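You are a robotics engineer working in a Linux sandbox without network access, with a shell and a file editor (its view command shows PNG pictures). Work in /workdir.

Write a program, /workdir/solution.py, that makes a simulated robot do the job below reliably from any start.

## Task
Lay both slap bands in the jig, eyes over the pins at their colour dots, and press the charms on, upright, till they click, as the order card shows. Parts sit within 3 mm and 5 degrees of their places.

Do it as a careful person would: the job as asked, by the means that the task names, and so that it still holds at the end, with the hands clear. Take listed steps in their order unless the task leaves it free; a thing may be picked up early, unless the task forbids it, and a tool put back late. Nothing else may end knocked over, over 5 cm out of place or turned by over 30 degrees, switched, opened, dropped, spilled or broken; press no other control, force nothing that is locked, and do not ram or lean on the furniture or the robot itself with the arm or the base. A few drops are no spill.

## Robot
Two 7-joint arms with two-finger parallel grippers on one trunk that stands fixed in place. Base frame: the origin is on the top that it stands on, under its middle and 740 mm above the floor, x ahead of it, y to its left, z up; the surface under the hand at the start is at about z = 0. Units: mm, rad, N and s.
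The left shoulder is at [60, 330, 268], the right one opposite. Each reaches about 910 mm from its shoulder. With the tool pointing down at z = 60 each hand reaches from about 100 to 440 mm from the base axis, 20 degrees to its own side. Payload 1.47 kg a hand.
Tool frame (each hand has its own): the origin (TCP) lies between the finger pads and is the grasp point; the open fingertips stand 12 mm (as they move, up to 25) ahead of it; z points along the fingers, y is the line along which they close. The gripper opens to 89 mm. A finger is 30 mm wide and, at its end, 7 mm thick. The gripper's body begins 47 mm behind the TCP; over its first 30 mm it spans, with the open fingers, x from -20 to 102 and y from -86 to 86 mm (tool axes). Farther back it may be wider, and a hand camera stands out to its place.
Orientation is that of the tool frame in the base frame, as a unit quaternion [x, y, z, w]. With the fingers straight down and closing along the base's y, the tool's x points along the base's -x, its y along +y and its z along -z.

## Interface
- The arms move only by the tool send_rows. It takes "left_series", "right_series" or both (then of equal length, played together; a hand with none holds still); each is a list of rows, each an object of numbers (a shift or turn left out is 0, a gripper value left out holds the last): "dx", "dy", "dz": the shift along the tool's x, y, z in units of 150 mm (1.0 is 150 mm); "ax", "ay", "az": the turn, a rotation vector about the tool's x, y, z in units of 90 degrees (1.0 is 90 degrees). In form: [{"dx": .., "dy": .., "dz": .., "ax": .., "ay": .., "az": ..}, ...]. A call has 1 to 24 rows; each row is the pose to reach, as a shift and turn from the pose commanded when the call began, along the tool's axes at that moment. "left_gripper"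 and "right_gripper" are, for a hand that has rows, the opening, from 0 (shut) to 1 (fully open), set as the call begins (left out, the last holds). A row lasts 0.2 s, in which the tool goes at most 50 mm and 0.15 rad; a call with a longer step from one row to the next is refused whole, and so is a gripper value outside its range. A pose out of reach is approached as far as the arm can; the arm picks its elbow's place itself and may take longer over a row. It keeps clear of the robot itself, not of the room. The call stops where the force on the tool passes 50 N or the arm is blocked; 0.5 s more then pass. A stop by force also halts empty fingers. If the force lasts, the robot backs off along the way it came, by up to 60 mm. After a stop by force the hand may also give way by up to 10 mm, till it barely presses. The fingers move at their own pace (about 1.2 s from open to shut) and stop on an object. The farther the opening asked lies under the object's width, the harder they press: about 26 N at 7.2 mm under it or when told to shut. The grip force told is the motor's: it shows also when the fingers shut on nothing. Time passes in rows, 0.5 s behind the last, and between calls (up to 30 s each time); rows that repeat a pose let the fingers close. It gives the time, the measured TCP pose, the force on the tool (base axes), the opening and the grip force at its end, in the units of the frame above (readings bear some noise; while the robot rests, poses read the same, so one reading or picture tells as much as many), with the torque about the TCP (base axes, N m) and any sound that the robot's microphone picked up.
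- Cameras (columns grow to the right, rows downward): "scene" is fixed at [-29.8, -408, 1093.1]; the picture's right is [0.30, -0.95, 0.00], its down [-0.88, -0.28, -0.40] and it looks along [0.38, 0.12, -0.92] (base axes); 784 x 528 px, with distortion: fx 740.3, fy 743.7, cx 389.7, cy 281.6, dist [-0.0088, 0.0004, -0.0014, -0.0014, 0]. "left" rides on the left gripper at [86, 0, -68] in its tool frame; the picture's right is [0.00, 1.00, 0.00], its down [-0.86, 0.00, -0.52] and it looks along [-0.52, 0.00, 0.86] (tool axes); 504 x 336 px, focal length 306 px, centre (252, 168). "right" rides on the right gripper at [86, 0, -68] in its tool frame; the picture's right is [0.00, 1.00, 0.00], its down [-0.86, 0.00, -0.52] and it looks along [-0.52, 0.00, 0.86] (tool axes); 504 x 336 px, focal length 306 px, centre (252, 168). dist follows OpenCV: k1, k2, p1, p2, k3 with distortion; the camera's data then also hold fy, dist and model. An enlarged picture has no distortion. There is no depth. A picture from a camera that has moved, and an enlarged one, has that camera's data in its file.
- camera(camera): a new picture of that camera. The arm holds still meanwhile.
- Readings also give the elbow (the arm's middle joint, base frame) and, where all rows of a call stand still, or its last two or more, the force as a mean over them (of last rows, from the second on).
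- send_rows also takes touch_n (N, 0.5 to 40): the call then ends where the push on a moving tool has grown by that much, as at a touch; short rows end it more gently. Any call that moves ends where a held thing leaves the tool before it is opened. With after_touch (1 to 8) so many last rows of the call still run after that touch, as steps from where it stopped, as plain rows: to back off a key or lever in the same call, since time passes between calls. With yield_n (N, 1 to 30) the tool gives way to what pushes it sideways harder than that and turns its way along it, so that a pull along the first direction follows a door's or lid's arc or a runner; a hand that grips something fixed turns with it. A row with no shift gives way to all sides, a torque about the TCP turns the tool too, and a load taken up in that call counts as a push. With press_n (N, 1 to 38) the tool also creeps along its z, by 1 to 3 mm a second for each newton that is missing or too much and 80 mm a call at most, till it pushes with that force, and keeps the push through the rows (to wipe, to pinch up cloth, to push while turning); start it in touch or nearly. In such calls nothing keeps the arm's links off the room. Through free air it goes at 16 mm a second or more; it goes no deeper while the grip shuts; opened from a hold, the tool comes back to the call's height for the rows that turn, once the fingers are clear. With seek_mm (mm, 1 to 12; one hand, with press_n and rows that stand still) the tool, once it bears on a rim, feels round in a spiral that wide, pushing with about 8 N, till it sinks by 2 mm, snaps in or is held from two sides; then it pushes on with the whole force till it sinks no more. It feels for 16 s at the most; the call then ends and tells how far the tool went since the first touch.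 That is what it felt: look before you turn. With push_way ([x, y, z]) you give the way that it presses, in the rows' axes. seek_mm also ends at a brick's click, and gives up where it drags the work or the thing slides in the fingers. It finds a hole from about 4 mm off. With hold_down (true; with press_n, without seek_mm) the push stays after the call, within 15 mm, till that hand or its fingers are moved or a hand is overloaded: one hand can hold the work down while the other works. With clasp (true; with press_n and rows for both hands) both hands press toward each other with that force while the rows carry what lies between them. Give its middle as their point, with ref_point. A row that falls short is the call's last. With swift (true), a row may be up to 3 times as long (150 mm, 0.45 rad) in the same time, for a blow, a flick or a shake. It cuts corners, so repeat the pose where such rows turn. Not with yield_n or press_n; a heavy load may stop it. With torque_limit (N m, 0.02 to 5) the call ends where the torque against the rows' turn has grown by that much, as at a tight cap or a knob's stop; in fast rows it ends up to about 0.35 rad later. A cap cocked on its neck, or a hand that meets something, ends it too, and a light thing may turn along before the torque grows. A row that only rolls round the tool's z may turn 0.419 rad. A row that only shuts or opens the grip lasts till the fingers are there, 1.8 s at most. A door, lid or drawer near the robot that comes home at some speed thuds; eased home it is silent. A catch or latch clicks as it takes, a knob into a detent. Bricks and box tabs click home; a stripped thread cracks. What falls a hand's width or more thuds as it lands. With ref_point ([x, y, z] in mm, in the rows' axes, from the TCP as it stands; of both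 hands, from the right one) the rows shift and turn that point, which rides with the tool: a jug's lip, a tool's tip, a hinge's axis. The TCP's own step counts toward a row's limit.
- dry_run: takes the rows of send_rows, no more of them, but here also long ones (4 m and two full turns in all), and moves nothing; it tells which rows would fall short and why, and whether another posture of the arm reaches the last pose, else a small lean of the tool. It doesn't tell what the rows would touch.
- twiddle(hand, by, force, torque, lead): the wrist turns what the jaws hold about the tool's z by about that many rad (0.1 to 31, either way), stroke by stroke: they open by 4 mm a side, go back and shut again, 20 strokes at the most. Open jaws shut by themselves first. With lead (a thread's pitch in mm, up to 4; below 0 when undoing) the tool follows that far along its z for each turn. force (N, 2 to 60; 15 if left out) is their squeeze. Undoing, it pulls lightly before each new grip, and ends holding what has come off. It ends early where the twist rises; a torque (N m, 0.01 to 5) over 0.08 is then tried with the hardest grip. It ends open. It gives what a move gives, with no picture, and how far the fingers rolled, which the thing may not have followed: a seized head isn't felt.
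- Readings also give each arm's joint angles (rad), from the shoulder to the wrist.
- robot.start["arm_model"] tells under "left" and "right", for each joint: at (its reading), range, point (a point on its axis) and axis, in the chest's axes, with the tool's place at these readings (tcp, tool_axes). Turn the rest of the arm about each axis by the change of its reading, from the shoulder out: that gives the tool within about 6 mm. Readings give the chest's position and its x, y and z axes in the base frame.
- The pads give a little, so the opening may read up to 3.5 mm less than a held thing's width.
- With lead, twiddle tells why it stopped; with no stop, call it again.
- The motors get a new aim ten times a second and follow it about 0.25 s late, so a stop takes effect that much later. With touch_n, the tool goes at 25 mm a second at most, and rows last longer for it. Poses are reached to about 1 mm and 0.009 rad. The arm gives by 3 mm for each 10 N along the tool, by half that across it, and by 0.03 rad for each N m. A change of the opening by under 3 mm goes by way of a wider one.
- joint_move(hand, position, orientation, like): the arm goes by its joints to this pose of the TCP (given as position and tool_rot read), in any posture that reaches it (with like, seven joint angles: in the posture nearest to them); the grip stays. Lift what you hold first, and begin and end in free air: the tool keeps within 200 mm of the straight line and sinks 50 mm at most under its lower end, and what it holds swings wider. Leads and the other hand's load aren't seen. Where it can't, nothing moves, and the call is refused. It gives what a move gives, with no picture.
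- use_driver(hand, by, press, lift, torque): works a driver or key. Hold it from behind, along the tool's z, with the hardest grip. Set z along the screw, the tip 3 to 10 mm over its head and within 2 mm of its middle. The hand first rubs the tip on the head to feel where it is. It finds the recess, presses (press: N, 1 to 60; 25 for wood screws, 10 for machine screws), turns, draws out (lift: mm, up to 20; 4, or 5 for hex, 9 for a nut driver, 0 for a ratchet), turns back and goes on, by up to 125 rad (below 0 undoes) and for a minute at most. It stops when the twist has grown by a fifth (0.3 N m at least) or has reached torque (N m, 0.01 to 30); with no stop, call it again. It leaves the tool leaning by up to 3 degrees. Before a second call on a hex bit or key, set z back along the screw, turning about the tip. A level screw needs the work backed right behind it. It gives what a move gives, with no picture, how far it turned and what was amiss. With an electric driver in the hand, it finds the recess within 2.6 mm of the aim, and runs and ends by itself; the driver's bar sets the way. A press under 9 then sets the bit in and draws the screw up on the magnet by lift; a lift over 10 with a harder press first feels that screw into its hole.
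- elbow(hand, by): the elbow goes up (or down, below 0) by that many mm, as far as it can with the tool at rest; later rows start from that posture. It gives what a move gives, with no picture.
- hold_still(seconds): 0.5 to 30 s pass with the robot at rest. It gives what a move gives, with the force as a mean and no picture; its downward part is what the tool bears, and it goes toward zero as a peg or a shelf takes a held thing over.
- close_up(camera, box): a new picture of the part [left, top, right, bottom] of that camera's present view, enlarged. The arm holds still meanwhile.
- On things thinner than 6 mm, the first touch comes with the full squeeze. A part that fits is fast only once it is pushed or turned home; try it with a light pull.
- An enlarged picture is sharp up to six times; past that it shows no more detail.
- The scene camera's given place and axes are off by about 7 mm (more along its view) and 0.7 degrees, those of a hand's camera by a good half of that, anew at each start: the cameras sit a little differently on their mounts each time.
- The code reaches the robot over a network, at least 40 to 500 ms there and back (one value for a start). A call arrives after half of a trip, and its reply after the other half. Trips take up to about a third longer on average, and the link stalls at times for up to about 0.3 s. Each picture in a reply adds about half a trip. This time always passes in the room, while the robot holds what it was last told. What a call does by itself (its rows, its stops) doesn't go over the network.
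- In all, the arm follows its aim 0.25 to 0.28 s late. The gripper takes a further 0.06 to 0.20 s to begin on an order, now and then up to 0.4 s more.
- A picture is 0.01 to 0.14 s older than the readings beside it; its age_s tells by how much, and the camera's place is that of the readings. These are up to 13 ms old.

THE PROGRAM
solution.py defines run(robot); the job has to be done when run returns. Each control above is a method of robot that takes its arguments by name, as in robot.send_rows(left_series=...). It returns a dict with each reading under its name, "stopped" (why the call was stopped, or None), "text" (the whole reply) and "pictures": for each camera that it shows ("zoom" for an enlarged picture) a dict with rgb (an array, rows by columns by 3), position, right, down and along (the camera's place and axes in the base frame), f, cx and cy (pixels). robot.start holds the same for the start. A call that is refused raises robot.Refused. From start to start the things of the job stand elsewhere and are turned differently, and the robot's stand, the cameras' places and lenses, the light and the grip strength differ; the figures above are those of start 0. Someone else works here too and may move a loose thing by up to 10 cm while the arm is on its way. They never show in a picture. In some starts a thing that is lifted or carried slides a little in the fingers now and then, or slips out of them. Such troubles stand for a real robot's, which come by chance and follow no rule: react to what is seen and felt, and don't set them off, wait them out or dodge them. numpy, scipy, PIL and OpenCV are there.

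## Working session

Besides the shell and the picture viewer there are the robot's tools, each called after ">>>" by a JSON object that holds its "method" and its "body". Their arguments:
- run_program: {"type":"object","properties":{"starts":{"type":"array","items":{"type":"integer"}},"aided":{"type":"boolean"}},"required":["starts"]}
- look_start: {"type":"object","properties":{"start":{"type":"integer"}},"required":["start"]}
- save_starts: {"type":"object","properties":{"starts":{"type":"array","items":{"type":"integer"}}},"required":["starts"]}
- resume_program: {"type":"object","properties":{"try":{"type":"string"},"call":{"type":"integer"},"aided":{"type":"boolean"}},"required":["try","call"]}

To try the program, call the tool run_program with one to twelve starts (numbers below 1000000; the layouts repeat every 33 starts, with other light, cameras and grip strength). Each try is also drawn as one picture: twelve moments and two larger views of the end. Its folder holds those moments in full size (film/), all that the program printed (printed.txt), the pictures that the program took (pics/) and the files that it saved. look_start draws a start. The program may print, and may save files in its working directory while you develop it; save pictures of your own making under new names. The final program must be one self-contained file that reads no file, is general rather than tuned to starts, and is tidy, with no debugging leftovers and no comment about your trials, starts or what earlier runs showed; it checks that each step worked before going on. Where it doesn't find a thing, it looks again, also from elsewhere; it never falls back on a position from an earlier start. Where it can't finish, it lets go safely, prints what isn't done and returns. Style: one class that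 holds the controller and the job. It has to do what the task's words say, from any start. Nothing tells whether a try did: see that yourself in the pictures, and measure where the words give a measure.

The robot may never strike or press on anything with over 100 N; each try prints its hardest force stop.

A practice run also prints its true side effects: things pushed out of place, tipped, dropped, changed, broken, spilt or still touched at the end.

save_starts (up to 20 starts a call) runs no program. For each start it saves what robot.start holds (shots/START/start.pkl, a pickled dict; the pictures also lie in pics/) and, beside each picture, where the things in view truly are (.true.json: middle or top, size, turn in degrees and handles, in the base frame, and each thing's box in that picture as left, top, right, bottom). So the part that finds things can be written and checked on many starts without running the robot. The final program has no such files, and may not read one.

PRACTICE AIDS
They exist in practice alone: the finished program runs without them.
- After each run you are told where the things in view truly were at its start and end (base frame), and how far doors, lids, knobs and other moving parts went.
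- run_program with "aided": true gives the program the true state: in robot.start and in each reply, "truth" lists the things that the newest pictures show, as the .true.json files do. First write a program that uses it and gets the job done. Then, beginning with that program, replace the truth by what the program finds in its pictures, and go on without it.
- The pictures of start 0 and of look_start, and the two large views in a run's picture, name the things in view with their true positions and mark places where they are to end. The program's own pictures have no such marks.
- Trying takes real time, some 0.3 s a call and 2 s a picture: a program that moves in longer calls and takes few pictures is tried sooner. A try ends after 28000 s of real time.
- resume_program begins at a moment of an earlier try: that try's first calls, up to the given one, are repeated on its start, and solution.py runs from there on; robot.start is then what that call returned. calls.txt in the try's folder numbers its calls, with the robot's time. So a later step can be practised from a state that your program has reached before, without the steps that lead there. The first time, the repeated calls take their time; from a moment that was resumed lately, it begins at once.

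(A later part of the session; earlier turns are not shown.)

>>> {"method": "run_program", "body": {"starts": [9,5,1], "aided": true}}

```text
start 9: the program ran to its end; ended at 38 s after 34 calls; force stops 0; side effects: none; picture: runs/008_start9/film.png
truly, at the start (base frame, mm): band jig middle [303.0, -150.0, 14.0], turned -90.0 degrees; slap band middle [214.0, 166.0, 18.0], turned -87.0 degrees; slap band middle [225.0, -472.0, 18.0], turned -93.0 degrees; heart charm middle [310.0, -581.0, 5.0], turned 81.0 degrees; letter m charm middle [535.0, 252.0, 5.0], turned 144.0 degrees; letter a charm middle [469.0, -535.0, 12.0], turned -1.0 degrees; letter m charm middle [357.0, 207.0, 12.0], turned -130.0 degrees; letter a charm middle [297.0, -496.0, 5.0], turned -110.0 degrees; letter n charm middle [485.0, -62.0, 5.0], turned -70.0 degrees; heart charm middle [492.0, -415.0, 12.0], turned 66.0 degrees; star charm middle [310.0, 141.0, 12.0], turned -87.0 degrees; letter b charm middle [447.0, -600.0, 9.0], turned 40.0 degrees; letter r charm middle [520.0, 77.0, 5.0], turned 46.0 degrees; letter a charm middle [421.0, -471.0, 12.0], turned -57.0 degrees; letter v charm middle [303.0, 208.0, 12.0], turned -64.0 degrees; letter o charm middle [412.0, -420.0, 12.0], turned -35.0 degrees
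truly, at the end (base frame, mm): band jig middle [303.0, -150.0, 14.0], turned -90.0 degrees; slap band middle [214.0, 166.0, 18.0], turned -87.0 degrees; slap band middle [225.0, -472.0, 18.0], turned -93.0 degrees; heart charm middle [310.0, -581.0, 5.0], turned 81.0 degrees; letter m charm middle [535.0, 252.0, 5.0], turned 144.0 degrees; letter a charm middle [469.0, -535.0, 12.0], turned -1.0 degrees; letter a charm middle [297.0, -496.0, 5.0], turned -110.0 degrees; letter n charm middle [485.0, -62.0, 5.0], turned -70.0 degrees; heart charm middle [492.0, -415.0, 12.0], turned 66.0 degrees; star charm middle [310.0, 141.0, 12.0], turned -87.0 degrees; letter b charm middle [447.0, -600.0, 9.0], turned 40.0 degrees; letter r charm middle [520.0, 77.0, 5.0], turned 46.0 degrees; letter a charm middle [421.0, -471.0, 12.0], turned -57.0 degrees; letter v charm middle [303.0, 208.0, 12.0], turned -64.0 degrees; letter o charm middle [412.0, -420.0, 12.0], turned -35.0 degrees; star charm middle [285.0, 96.0, 12.0], turned -159.0 degrees
rr [-0.2 -2.4  0.1] [0.449, -0.162, 0.283, 2.45, 0.063, 0.845, -2.456] 1.0
   still err [ 0.  -2.3 -0.2]
fast [350.   0. 150.] err [-1.1 -2.  -0.4] [0.496, 0.007, 0.36, 2.272, -0.005, 0.864, -2.283] 1.0
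   still err [-1.3 -1.5 -0.4]
fast [350.   0. 100.] err [-0.9 -1.1  1.1] [0.497, 0.101, 0.356, 2.33, -0.052, 0.719, -2.25] 1.0
   still err [-1.2 -0.7  1. ]
fast [350.   0. 150.] err [-1.2  0.8 -0.1] [0.489, -0.003, 0.363, 2.283, 0.002, 0.86, -2.292] 1.1
   still err [-0.9  0.4  0.3]
slow [350.  70. 150.] err [-0.3  0.8  0.8] [0.44, -0.171, 0.286, 2.456, 0.065, 0.848, -2.463] 1.8
   still err [-0.6  0.8  0.5]
slow [350.   0. 150.] err [ 0.  -0.3  0.5] [0.489, 0.002, 0.361, 2.276, -0.002, 0.866, -2.29] 1.8
   still err [-0.3 -0.3  1. ]
slow [350.   0. 100.] err [-0.5  0.   0.4] [0.49, 0.101, 0.361, 2.33, -0.054, 0.717, -2.251] 1.6
   still err [-0.5  0.2  0.6]
slow [350.   0. 150.] err [-1.7  0.4  0.2] [0.483, -0.003, 0.367, 2.283, 0.002, 0.862, -2.292] 1.7
   still err [-1.6  0.2  0. ]
small [350.   0. 150.] err [-1.6  0.2  0. ] [0.485, -0.003, 0.367, 2.283, 0.002, 0.862, -2.292] 0.8
small [350.   0. 150.] err [-1.6  0.2  0. ] [0.485, -0.003, 0.367, 2.283, 0.002, 0.862, -2.292] 0.8
small [350.   0. 149.] err [-1.6  0.2  1. ] [0.485, -0.003, 0.367, 2.283, 0.002, 0.862, -2.292] 1.1
small [350.   0. 148.] err [-0.7  0.6 -0.4] [0.483, 0.003, 0.367, 2.285, -0.002, 0.855, -2.29] 0.8
small [350.   0. 147.] err [-0.8  0.5  0.7] [0.483, 0.002, 0.367, 2.285, -0.002, 0.855, -2.292] 0.9
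small [350.5   0.  147. ] err [-0.3  1.1  0.7] [0.482, 0.003, 0.365, 2.283, -0.002, 0.855, -2.292] 0.8
small [351.   0. 147.] err [-0.6  1.  -0.5] [0.483, 0.005, 0.367, 2.285, -0.002, 0.852, -2.292] 0.8
small [351.5   0.  147. ] err [-0.1  0.5 -0.5] [0.482, 0.01, 0.365, 2.279, -0.005, 0.852, -2.292] 0.9
small [351.5   0.5 147. ] err [1.1 0.  0.6] [0.482, 0.01, 0.365, 2.278, -0.005, 0.855, -2.293] 0.8
small [351.5   1.  147. ] err [0.4 0.6 0.2] [0.48, 0.007, 0.365, 2.281, -0.003, 0.855, -2.295] 0.9
small [350.   0. 142.] err [ 0.1  0.4 -0.5] [0.483, 0.017, 0.367, 2.288, -0.009, 0.838, -2.286] 0.8
small [350.   0. 137.] err [ 0.4 -0.  -0.3] [0.483, 0.026, 0.367, 2.293, -0.012, 0.824, -2.283] 0.8
small [350.   0. 132.] err [0.  0.3 0.3] [0.483, 0.035, 0.367, 2.299, -0.017, 0.812, -2.279] 0.9
refused row 1 steps farther than a row can; nothing moved
roll -> [350.4, 0.7, 131.9] [0.942, -0.335, -0.001, 0.0] F [0.6, 0.6, 0.1] w 88.8 0.0 t 37.6  []
real 48.94903111457825 37.6 1797896324.953518

start 5: the program ran to its end; ended at 37 s after 34 calls; force stops 0; side effects: none; picture: runs/008_start5/film.png
truly, at the start (base frame, mm): band jig middle [303.0, -150.0, 14.0], turned -90.0 degrees; slap band middle [119.0, 20.0, 18.0], turned -93.0 degrees; heart charm middle [242.0, -575.0, 5.0], turned -6.0 degrees; letter m charm middle [488.0, 317.0, 5.0], turned 107.0 degrees; letter a charm middle [548.0, -506.0, 5.0], turned -152.0 degrees; letter m charm middle [487.0, 211.0, 5.0], turned -86.0 degrees; letter a charm middle [303.0, -517.0, 12.0], turned 162.0 degrees; letter n charm middle [449.0, -4.0, 5.0], turned -170.0 degrees; heart charm middle [504.0, -395.0, 5.0], turned 62.0 degrees; star charm middle [293.0, 157.0, 12.0], turned -50.0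 degrees; letter b charm middle [237.0, -642.0, 5.0], turned 91.0 degrees; letter r charm middle [437.0, 103.0, 5.0], turned 26.0 degrees; letter a charm middle [293.0, -439.0, 12.0], turned -119.0 degrees; letter v charm middle [314.0, 212.0, 12.0], turned -68.0 degrees; letter o charm middle [310.0, -384.0, 12.0], turned -43.0 degrees; star charm middle [214.0, 28.0, 5.0], turned 17.0 degrees
truly, at the end (base frame, mm): band jig middle [303.0, -150.0, 14.0], turned -90.0 degrees; slap band middle [119.0, 20.0, 18.0], turned -93.0 degrees; heart charm middle [242.0, -575.0, 5.0], turned -6.0 degrees; letter a charm middle [548.0, -506.0, 5.0], turned -152.0 degrees; letter m charm middle [487.0, 211.0, 5.0], turned -86.0 degrees; letter a charm middle [303.0, -517.0, 12.0], turned 162.0 degrees; letter n charm middle [449.0, -4.0, 5.0], turned -170.0 degrees; heart charm middle [504.0, -395.0, 5.0], turned 62.0 degrees; star charm middle [293.0, 157.0, 12.0], turned -50.0 degrees; letter b charm middle [237.0, -642.0, 5.0], turned 91.0 degrees; letter r charm middle [437.0, 103.0, 5.0], turned 26.0 degrees; letter a charm middle [293.0, -439.0, 12.0], turned -119.0 degrees; letter v charm middle [314.0, 212.0, 12.0], turned -68.0 degrees; letter o charm middle [310.0, -384.0, 12.0], turned -43.0 degrees; star charm middle [214.0, 28.0, 5.0], turned 17.0 degrees; letter p charm middle [364.0, 106.0, 12.0], turned -40.0 degrees
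err [ 0.  -0.4 -0.8] [0.517, -0.162, 0.213, 2.457, 0.049, 0.841, -2.447] 1.0
   still err [ 0.  -0.9 -1.1]
fast [350.   0. 150.] err [ 0.2 -1.3 -0.8] [0.565, 0.009, 0.288, 2.272, -0.005, 0.864, -2.286] 1.1
   still err [ 0.1 -1.1 -1. ]
fast [350.   0. 100.] err [ 0.6 -2.4 -0.5] [0.565, 0.108, 0.288, 2.321, -0.045, 0.717, -2.255] 1.0
   still err [ 0.5 -2.2 -0.3]
fast [350.   0. 150.] err [ 1.8 -2.1 -2.1] [0.557, 0.014, 0.293, 2.271, -0.005, 0.855, -2.286] 1.0
   still err [ 1.8 -2.1 -2.2]
slow [350.  70. 150.] err [-0.9 -0.7  0.2] [0.506, -0.164, 0.225, 2.456, 0.051, 0.846, -2.447] 1.9
   still err [-1.  -1.  -0.1]
slow [350.   0. 150.] err [-0.1  0.4 -0.6] [0.553, 0.002, 0.297, 2.279, -0.002, 0.862, -2.292] 1.8
   still err [ 0.   0.6 -0.3]
slow [350.   0. 100.] err [-1.2  1.2  1.2] [0.553, 0.093, 0.298, 2.335, -0.04, 0.717, -2.26] 1.6
   still err [-1.   1.   0.7]
slow [350.   0. 150.] err [-0.1 -0.5  0.5] [0.546, 0.002, 0.304, 2.276, 0.0, 0.864, -2.292] 1.7
   still err [-0.1 -0.6  0.3]
small [350.   0. 150.] err [-0.1 -0.6  0.4] [0.548, 0.002, 0.304, 2.276, 0.0, 0.864, -2.29] 0.8
small [350.   0. 150.] err [-0.1 -0.6  0.4] [0.548, 0.002, 0.304, 2.276, 0.0, 0.864, -2.29] 0.9
small [350.   0. 149.] err [ 0.1 -0.6  0.2] [0.548, 0.003, 0.304, 2.278, -0.002, 0.86, -2.29] 0.8
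small [350.   0. 148.] err [ 0.  -0.2 -0.1] [0.548, 0.005, 0.304, 2.279, -0.002, 0.857, -2.29] 0.9
small [350.   0. 147.] err [-0.8 -0.4 -0.2] [0.548, 0.007, 0.304, 2.283, -0.002, 0.853, -2.288] 0.8
small [350.5   0.  147. ] err [ 0.  -0.6  0.2] [0.548, 0.009, 0.304, 2.279, -0.003, 0.853, -2.288] 0.8
small [351.   0. 147.] err [ 0.3 -0.7 -0.1] [0.546, 0.012, 0.304, 2.276, -0.005, 0.853, -2.29] 0.8
small [351.5   0.  147. ] err [-0.3 -0.7 -0.2] [0.546, 0.012, 0.304, 2.278, -0.005, 0.853, -2.29] 0.9
small [351.5   0.5 147. ] err [ 0.  -0.4  0. ] [0.546, 0.01, 0.302, 2.279, -0.003, 0.853, -2.292] 0.8
small [351.5   1.  147. ] err [ 0. -1.  0.] [0.546, 0.01, 0.302, 2.279, -0.003, 0.853, -2.292] 0.9
small [350.   0. 142.] err [ 0.4 -1.2 -0.5] [0.548, 0.019, 0.304, 2.285, -0.007, 0.838, -2.285] 0.8
small [350.   0. 137.] err [ 0.1 -2.1 -0.7] [0.548, 0.031, 0.305, 2.29, -0.012, 0.824, -2.279] 0.9
small [350.   0. 132.] err [-0.2 -0.9  0.2] [0.548, 0.035, 0.305, 2.299, -0.014, 0.808, -2.279] 0.8
refused row 1 steps farther than a row can; nothing moved
roll -> [349.9, -0.4, 131.8] [0.942, -0.337, -0.001, 0.0] F [0.9, 0.5, 0.3] w 88.6 0.0 t 37.2  []
real 46.6476833820343 37.2 1797896322.5764236

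start 1: the program ran to its end; ended at 45 s after 34 calls; force stops 0; side effects: none; picture: runs/008_start1/film.png
truly, at the start (base frame, mm): band jig middle [279.0, -133.0, 14.0], turned -173.0 degrees; slap band middle [215.0, 153.0, 18.0], turned -69.0 degrees; slap band middle [182.0, -408.0, 18.0], turned -83.0 degrees; heart charm middle [483.0, -634.0, 5.0], turned 14.0 degrees; letter m charm middle [437.0, 268.0, 5.0], turned -10.0 degrees; letter a charm middle [400.0, -567.0, 12.0], turned 117.0 degrees; letter m charm middle [410.0, 322.0, 5.0], turned -43.0 degrees; letter a charm middle [351.0, -511.0, 12.0], turned -63.0 degrees; letter n charm middle [485.0, 44.0, 5.0], turned 161.0 degrees; heart charm middle [408.0, -406.0, 12.0], turned -74.0 degrees; star charm middle [312.0, 160.0, 12.0], turned -179.0 degrees; letter r charm middle [601.0, 89.0, 5.0], turned 8.0 degrees; letter v charm middle [359.0, 254.0, 12.0], turned -86.0 degrees; letter o charm middle [352.0, -407.0, 12.0], turned -57.0 degrees; star charm middle [307.0, 100.0, 12.0], turned -149.0 degrees; moon charm middle [396.0, -452.0, 12.0], turned -137.0 degrees
truly, at the end (base frame, mm): band jig middle [279.0, -133.0, 14.0], turned -173.0 degrees; slap band middle [215.0, 153.0, 18.0], turned -69.0 degrees; slap band middle [182.0, -408.0, 18.0], turned -83.0 degrees; heart charm middle [483.0, -634.0, 5.0], turned 14.0 degrees; letter m charm middle [437.0, 268.0, 5.0], turned -10.0 degrees; letter a charm middle [400.0, -567.0, 12.0], turned 117.0 degrees; letter m charm middle [410.0, 322.0, 5.0], turned -43.0 degrees; letter a charm middle [351.0, -511.0, 12.0], turned -63.0 degrees; letter n charm middle [485.0, 44.0, 5.0], turned 161.0 degrees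; heart charm middle [408.0, -406.0, 12.0], turned -74.0 degrees; star charm middle [312.0, 160.0, 12.0], turned -179.0 degrees; letter r charm middle [601.0, 89.0, 5.0], turned 8.0 degrees; letter v charm middle [359.0, 254.0, 12.0], turned -86.0 degrees; letter o charm middle [352.0, -407.0, 12.0], turned -57.0 degrees; star charm middle [307.0, 100.0, 12.0], turned -149.0 degrees; letter p charm middle [381.0, 99.0, 12.0], turned -37.0 degrees
.2 0.5]
fast [350.  70. 150.] err [ 0.1  2.2 -0.6] [0.691, -0.162, 0.035, 2.459, 0.009, 0.843, -2.423] 1.4
   still err [ 0.2  1.8 -0.5]
fast [350.   0. 150.] err [1.7 2.4 0.2] [0.738, -0.002, 0.105, 2.281, 0.0, 0.862, -2.299] 2.0
   still err [1.7 2.4 0.1]
fast [350.   0. 100.] err [ 1.6 -0.2 -1.3] [0.735, 0.103, 0.112, 2.327, -0.017, 0.714, -2.281] 1.2
   still err [ 1.5  0.1 -1.3]
fast [350.   0. 150.] err [ 0.8 -1.2  0.5] [0.73, 0.003, 0.122, 2.274, -0.002, 0.864, -2.29] 1.2
   still err [ 1.2 -1.3  1. ]
slow [350.  70. 150.] err [0.  0.5 1.3] [0.67, -0.162, 0.059, 2.452, 0.012, 0.85, -2.421] 2.8
   still err [-0.1  0.5  1.3]
slow [350.   0. 150.] err [ 0.6 -0.6  0.5] [0.719, 0.003, 0.131, 2.274, -0.002, 0.866, -2.292] 2.0
   still err [ 0.6 -0.1  0.6]
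slow [350.   0. 100.] err [ 0.   0.3 -0.3] [0.716, 0.098, 0.134, 2.332, -0.019, 0.714, -2.278] 1.9
   still err [ 0.1  0.6 -0.1]
slow [350.   0. 150.] err [-0.1 -0.3 -0.6] [0.709, 0.003, 0.141, 2.279, 0.0, 0.86, -2.292] 1.8
   still err [ 0.5  0.1 -0.4]
small [350.   0. 150.] err [ 0.5  0.1 -0.4] [0.709, 0.003, 0.141, 2.278, 0.0, 0.86, -2.292] 1.0
small [350.   0. 150.] err [ 0.5  0.1 -0.4] [0.709, 0.003, 0.141, 2.278, 0.0, 0.86, -2.292] 1.0
small [350.   0. 149.] err [0.5 0.1 0.6] [0.709, 0.003, 0.141, 2.278, 0.0, 0.86, -2.292] 1.1
small [350.   0. 148.] err [-0.1  0.9 -1.1] [0.707, 0.003, 0.141, 2.285, 0.0, 0.853, -2.293] 1.0
small [350.   0. 147.] err [0.  0.7 0.2] [0.707, 0.003, 0.141, 2.285, 0.0, 0.853, -2.293] 1.0
small [350.5   0.  147. ] err [ 0.3 -0.3  0.4] [0.707, 0.009, 0.141, 2.279, -0.002, 0.855, -2.292] 1.1
small [351.   0. 147.] err [-0.3 -0.2  0.3] [0.707, 0.009, 0.141, 2.279, -0.002, 0.855, -2.292] 1.0
small [351.5   0.  147. ] err [ 0.5 -0.4  0.4] [0.707, 0.01, 0.141, 2.276, -0.002, 0.855, -2.293] 1.0
small [351.5   0.5 147. ] err [0.4 0.2 0.3] [0.705, 0.009, 0.14, 2.279, -0.002, 0.853, -2.295] 1.0
small [351.5   1.  147. ] err [ 0.2 -0.5  0.2] [0.707, 0.009, 0.14, 2.279, -0.002, 0.853, -2.295] 1.1
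small [350.   0. 142.] err [ 0.6 -0.7  1.2] [0.707, 0.016, 0.143, 2.285, -0.003, 0.841, -2.29] 1.0
small [350.   0. 137.] err [0.6 0.2 0.4] [0.707, 0.024, 0.141, 2.292, -0.005, 0.826, -2.29] 1.1
small [350.   0. 132.] err [-0.3 -0.2 -0.9] [0.707, 0.035, 0.143, 2.3, -0.007, 0.808, -2.286] 1.0
refused row 1 steps farther than a row can; nothing moved
roll -> [350.5, -0.2, 132.6] [0.942, -0.336, -0.001, 0.0] F [-0.5, 0.1, 0.2] w 88.7 0.1 t 45.1  []
real 54.23336839675903 45.1 1797896330.1425834
```

```bash
cd /workdir; cat > dev/truth.py <<'E'
import json,numpy as np
def things(i):
    out=[]
    for c in ['scene','left','right']:
        for t in json.load(open(f'/workdir/shots/{i%33}/pics/000_{c}.true.json'))['things']:
            if not any(o['name']==t['name'] and o['centre']==t['centre'] for o in out): out.append(t)
    return out
E
python3 -c "
import sys;sys.path.insert(0,'dev')
from truth import *
seen=set();allc=[]
for i in range(33):
    T=things(i)
    for t in T:
        if t['name'] not in seen and 'letter' not in t['name']: seen.add(t['name']);print(i,{k:v for k,v in t.items() if k!='box'})
    C=np.array([t['centre'] for t in T if 'charm' in t['name']]);allc.append(C)
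    D=np.linalg.norm(C[:,None,:2]-C[None,:,:2],axis=2)+np.eye(len(C))*999
    def dist(t):
        a=np.radians(t['yaw']);q=(C[:,:2]-t['centre'][:2])@np.array([[np.cos(a),-np.sin(a)],[np.sin(a),np.cos(a)]])
        return np.linalg.norm(np.maximum(np.abs(q)-np.array(t['size'][:2])/2,0),axis=1).min()
    print(i,len(C),'cc %.0f'%D.min(),[(t['name'][:6],int(dist(t))) for t in T if 'charm' not in t['name']],[(t['centre'][:2],t['yaw']) for t in T if 'card' in t['name']])
C=np.vstack(allc);print(C.min(0),C.max(0))
"

```

```text
0 {'name': 'band jig', 'centre': [260.0, -245.0, 14.0], 'size': [280.0, 150.0, 28.0], 'yaw': 75.0, 'tilt': 0, 'foot_top_z': [0.0, 28.0]}
0 {'name': 'slap band', 'centre': [161.0, 47.0, 18.0], 'size': [230.0, 25.0, 3.0], 'yaw': -62.0, 'tilt': 0, 'foot_top_z': [16.0, 19.0]}
0 {'name': 'heart charm', 'centre': [395.0, -645.0, 12.0], 'size': [20.0, 20.0, 10.0], 'yaw': 155.0, 'tilt': 0, 'foot_top_z': [7.0, 17.0]}
0 {'name': 'star charm', 'centre': [308.0, 62.0, 12.0], 'size': [20.0, 20.0, 10.0], 'yaw': 27.0, 'tilt': 0, 'foot_top_z': [7.0, 17.0]}
0 13 cc 44 [('band j', 101), ('slap b', 124), ('slap b', 48)] []
1 {'name': 'moon charm', 'centre': [396.0, -452.0, 12.0], 'size': [20.0, 20.0, 10.0], 'yaw': -137.0, 'tilt': 0, 'foot_top_z': [7.0, 17.0]}
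1 13 cc 48 [('band j', 114), ('slap b', 54), ('slap b', 142)] []
2 13 cc 51 [('band j', 109), ('slap b', 86), ('slap b', 41)] []
3 13 cc 60 [('band j', 74), ('slap b', 117), ('slap b', 83)] []
4 {'name': 'order card', 'centre': [600.0, -135.0, 133.0], 'size': [420.0, 193.0, 265.0], 'yaw': -91.0, 'tilt': 0, 'foot_top_z': [0.0, 265.0]}
4 12 cc 53 [('band j', 43), ('slap b', 197), ('slap b', 105), ('order ', 32)] [([600.0, -135.0], -91.0)]
5 14 cc 58 [('band j', 40), ('slap b', 81)] []
6 14 cc 47 [('band j', 53), ('slap b', 80)] []
7 13 cc 50 [('band j', 114), ('slap b', 94), ('slap b', 88)] []
8 13 cc 72 [('band j', 72), ('slap b', 113), ('slap b', 50)] []
9 13 cc 52 [('band j', 107), ('slap b', 78), ('slap b', 60)] []
10 13 cc 45 [('band j', 123), ('slap b', 133), ('slap b', 91)] []
11 13 cc 42 [('band j', 54), ('slap b', 118), ('slap b', 79)] []
12 13 cc 49 [('band j', 90), ('slap b', 158), ('slap b', 81)] []
13 13 cc 45 [('band j', 129), ('slap b', 174), ('slap b', 128)] []
14 13 cc 47 [('band j', 70), ('slap b', 186), ('slap b', 133)] []
15 13 cc 50 [('band j', 74), ('slap b', 57), ('slap b', 88)] []
16 13 cc 35 [('band j', 140), ('slap b', 41), ('slap b', 82)] []
17 14 cc 53 [('band j', 108), ('slap b', 124)] []
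18 13 cc 66 [('band j', 64), ('slap b', 129), ('slap b', 130)] []
19 13 cc 52 [('band j', 65), ('slap b', 49), ('slap b', 87)] []
20 13 cc 50 [('band j', 94), ('slap b', 166), ('slap b', 130)] []
21 13 cc 51 [('band j', 89), ('slap b', 71), ('slap b', 55)] []
22 13 cc 50 [('band j', 63), ('slap b', 75), ('slap b', 58)] []
23 13 cc 52 [('band j', 60), ('slap b', 199), ('slap b', 110)] []
24 13 cc 49 [('band j', 117), ('slap b', 87), ('slap b', 89)] []
25 13 cc 51 [('band j', 135), ('slap b', 93), ('slap b', 79)] []
26 13 cc 50 [('band j', 120), ('slap b', 130), ('slap b', 140)] []
27 13 cc 47 [('band j', 43), ('slap b', 64), ('slap b', 74)] []
28 13 cc 56 [('band j', 94), ('slap b', 167), ('slap b', 79)] []
29 13 cc 43 [('band j', 47), ('slap b', 131), ('slap b', 133)] []
30 13 cc 47 [('band j', 93), ('slap b', 83), ('slap b', 62)] []
31 14 cc 41 [('band j', 75), ('slap b', 136)] []
32 13 cc 48 [('band j', 59), ('slap b', 86), ('slap b', 73)] []
[ 168. -736.    5.] [601. 743.  12.]
```

```bash
cd /workdir; cat > dev/m0.py <<'E'
import numpy as np, cv2, pickle, time, os
from types import SimpleNamespace as Thing
from scipy.spatial.transform import Rotation
HANDS=('left','right'); SIDE={'left':1,'right':-1}
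def wrap(a): return (a+np.pi)%(2*np.pi)-np.pi
def turn(v): return Rotation.from_rotvec(v).as_matrix()
def frame(p=(0,0,0),R=np.eye(3)):
    T=np.eye(4);T[:3,:3]=R;T[:3,3]=p;return T
def tool(p,yaw,pitch=0.):
    return frame(p,turn([0,0,yaw])@np.diag([1.,-1,-1])@turn([0,pitch,0]))
def heading(T): return np.arctan2(T[0,1],-T[1,1])
inv=np.linalg.inv
rad=np.radians
class Ex:
    def __init__(s,robot):
        s.robot=robot;s.now=robot.start;s.shots=[];s.log=open('log.txt','w')
        s.base={h:np.array(robot.start['arm_model'][h]['point'][0][:2]) for h in HANDS}
        s.mount={}
        for h in HANDS:
            p=robot.start['pictures'][h];s.mount[h]=inv(s.pose(h))@frame(p['position'],np.c_[p['right'],p['down'],p['along']])
    def say(s,*a): print(*a,file=s.log,flush=True)
    def pose(s,h): return frame(s.now[h+'_position'],Rotation.from_quat(s.now[h+'_tool_rot']).as_matrix())
    def bearing(s,h,p): return np.arctan2(*(p[:2]-s.base[h])[::-1])
    def path(s,h,A,B,step=47):
        a,b=A[:3,3],B[:3,3];ya,yb=heading(A),heading(B);za,zb=s.bearing(h,a),s.bearing(h,b)
        d=wrap(yb-zb)-wrap(ya-za)+zb-za
        w=Rotation.from_matrix((turn([0,0,d])@A[:3,:3]).T@B[:3,:3]).as_rotvec();lean=np.linalg.norm(w)
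        n=int(max(1,np.ceil(np.linalg.norm(b-a)/step),np.ceil(lean/.14)))
        most=np.sqrt(max((.145*n)**2-lean**2,0))
        if abs(d)>most and max(abs(A[2,2]),abs(B[2,2]))<2: n=int(np.ceil(np.hypot(d,lean)/.145))
        ra,rb=np.linalg.norm(a[:2]-s.base[h]),np.linalg.norm(b[:2]-s.base[h]);out=[]
        for t in np.arange(1,n+1)/n:
            p=a+(b-a)*t;v=p[:2]-s.base[h];r=np.linalg.norm(v);p[:2]=s.base[h]+v*max(1,min(ra,rb,300)/r)
            out.append(frame(p,turn([0,0,d*t])@A[:3,:3]@turn(w*t)))
        return out
    def rows(s,A,poses):
        o=[]
        for T in poses:
            D=inv(A)@T;v=np.r_[D[:3,3]/150,Rotation.from_matrix(D[:3,:3]).as_rotvec()/(np.pi/2)]
            o.append(dict(zip(('dx','dy','dz','ax','ay','az'),map(float,v))))
        return o
    def go(s,goals,grip=None,step=44,hold=0,**k):
        P={h:s.path(h,s.pose(h),T,step) for h,T in goals.items()};n=max(map(len,P.values()))+hold
        P={h:p+[p[-1]]*(n-len(p)) for h,p in P.items()};A={h:s.pose(h) for h in P}
        for i in range(0,n,20):
            a={h+'_series':s.rows(A[h],P[h][i:i+20]) for h in P}
            if grip is not None: a.update({h+'_gripper':grip/89 for h in P})
            s.now=s.robot.send_rows(**a,**k);A={h:P[h][i:i+20][-1] for h in P}
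            ex=s.extra(s.now)
            if s.now['stopped'] or 'reach' in s.now['text']: break
        for h,T in goals.items(): s.say('go',h,np.round(T[:3,3],1),round(np.degrees(heading(T))),'->',s.now[h+'_position'],'F',s.now[h+'_wrist_force'],'w',s.now[h+'_width'],s.now[h+'_gripper_force'],'t',s.now['time'],ex)
        return s.now
    def extra(s,r):
        return [l[:170] for l in r['text'].split('\n') if not l.startswith(('time','left_','right_','chest','head')) and 'allow a turn' not in l]
    def dry(s,h,T):
        P=s.path(h,s.pose(h),T,150);P=P[::-1][::max(1,-(-len(P)//12))][::-1]
        return s.robot.dry_run(**{h+'_series':s.rows(s.pose(h),P)})['text']
    def snap(s,h,tag,box=(0,0,504,336)):
        r=s.robot.close_up(camera=h,box=[int(b) for b in box]);s.now=r
        s.shots.append(dict(tag=tag,cam=h,box=box,pic=r['pictures']['zoom'],read={k:v for k,v in r.items() if k not in('pictures','text')}))
        return r
    def zoom(s,h,tag,X,mag=6):
        v=(inv(s.pose(h)@s.mount[h])@np.r_[X,1])[:3];u=np.array([252,168])+305.6*v[:2]/v[2]
        w=np.array([252,168])/mag;u=np.clip(u,w,np.array([504,336])-w)
        return s.snap(h,tag,np.round(np.r_[u-w,u+w]))
    def still(s,t=.5): s.now=s.robot.hold_still(seconds=t)
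    def at(s,h,C,yaw,pitch):
        T=tool([0,0,0],yaw,pitch);T[:3,3]=np.array(C)-T[:3,:3]@s.mount[h][:3,3];return T
    def aim(s,h,X,dist,yaw,pitch,el=rad(26)):
        R=tool([0,0,0],yaw,pitch)[:3,:3];return s.at(h,np.array(X)-R@np.array([-np.sin(el),0,np.cos(el)])*dist,yaw,pitch)
    def park(s,h): return tool([110,SIDE[h]*720,300],SIDE[h]*rad(0))
    def save(s): pickle.dump(s.shots,open('shots.pkl','wb'))
E
cat dev/m0.py > solution.py; cat >> solution.py <<'E'
def run(robot):
    e=Ex(robot);T0=time.time();known={}
    for t in robot.start['truth']:
        if 'jig' in t['name']: jig=t
    seen=[]
    for y in (160,420,660):
        e.go({h:e.at(h,[385,SIDE[h]*y,440],-SIDE[h]*np.pi/2,rad(24)) for h in HANDS},hold=1)
        for h in HANDS:
            r=e.snap(h,'survey')
            for t in r['truth']:
                if 'charm' in t['name'] and 'box' in t and t['centre'] not in seen and 15<t['box'][1]<215:
                    seen.append(t['centre']);e.zoom(h,'charm',t['centre'],6);e.shots[-1]['truth']=t
        if y==420:
            for h in HANDS: e.snap(h,'fingers89',(0,200,204,336));e.snap(h,'fingers89',(300,200,504,336))
            e.go({h:e.pose(h) for h in HANDS},grip=34)
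            for h in HANDS: e.snap(h,'fingers34',(132,176,372,336))
            e.go({h:e.pose(h) for h in HANDS},grip=89)
    e.go({h:e.park(h) for h in HANDS})
    J=np.array(jig['centre'],float);J[2]=20
    e.say('real',time.time()-T0,e.now['time'])
    near='left' if J[1]>0 else 'right'
    for h in HANDS:
        az=e.bearing(h,J)
        for roll,pitch in [(-120,0),(-60,22),(0,0),(60,-10),(120,20)]:
            T=e.aim(h,J,300,az+rad(roll),rad(pitch))
            d=e.dry(h,T);e.say(d)
            if 'short' in d: continue
            e.go({h:T},hold=2);e.snap(h,'jig')
        if h==near:
            e.go({h:e.at(h,[290,J[1],330],np.pi,rad(-22))},hold=1);e.snap(h,'card')
            for b in [(60,80,255,210),(250,80,445,210),(60,170,255,300),(250,170,445,300)]: e.snap(h,'cardz',b)
        e.go({h:e.park(h)})
    e.save();e.say('real',time.time()-T0,e.now['time'])
E
```

```text
(no output)
```

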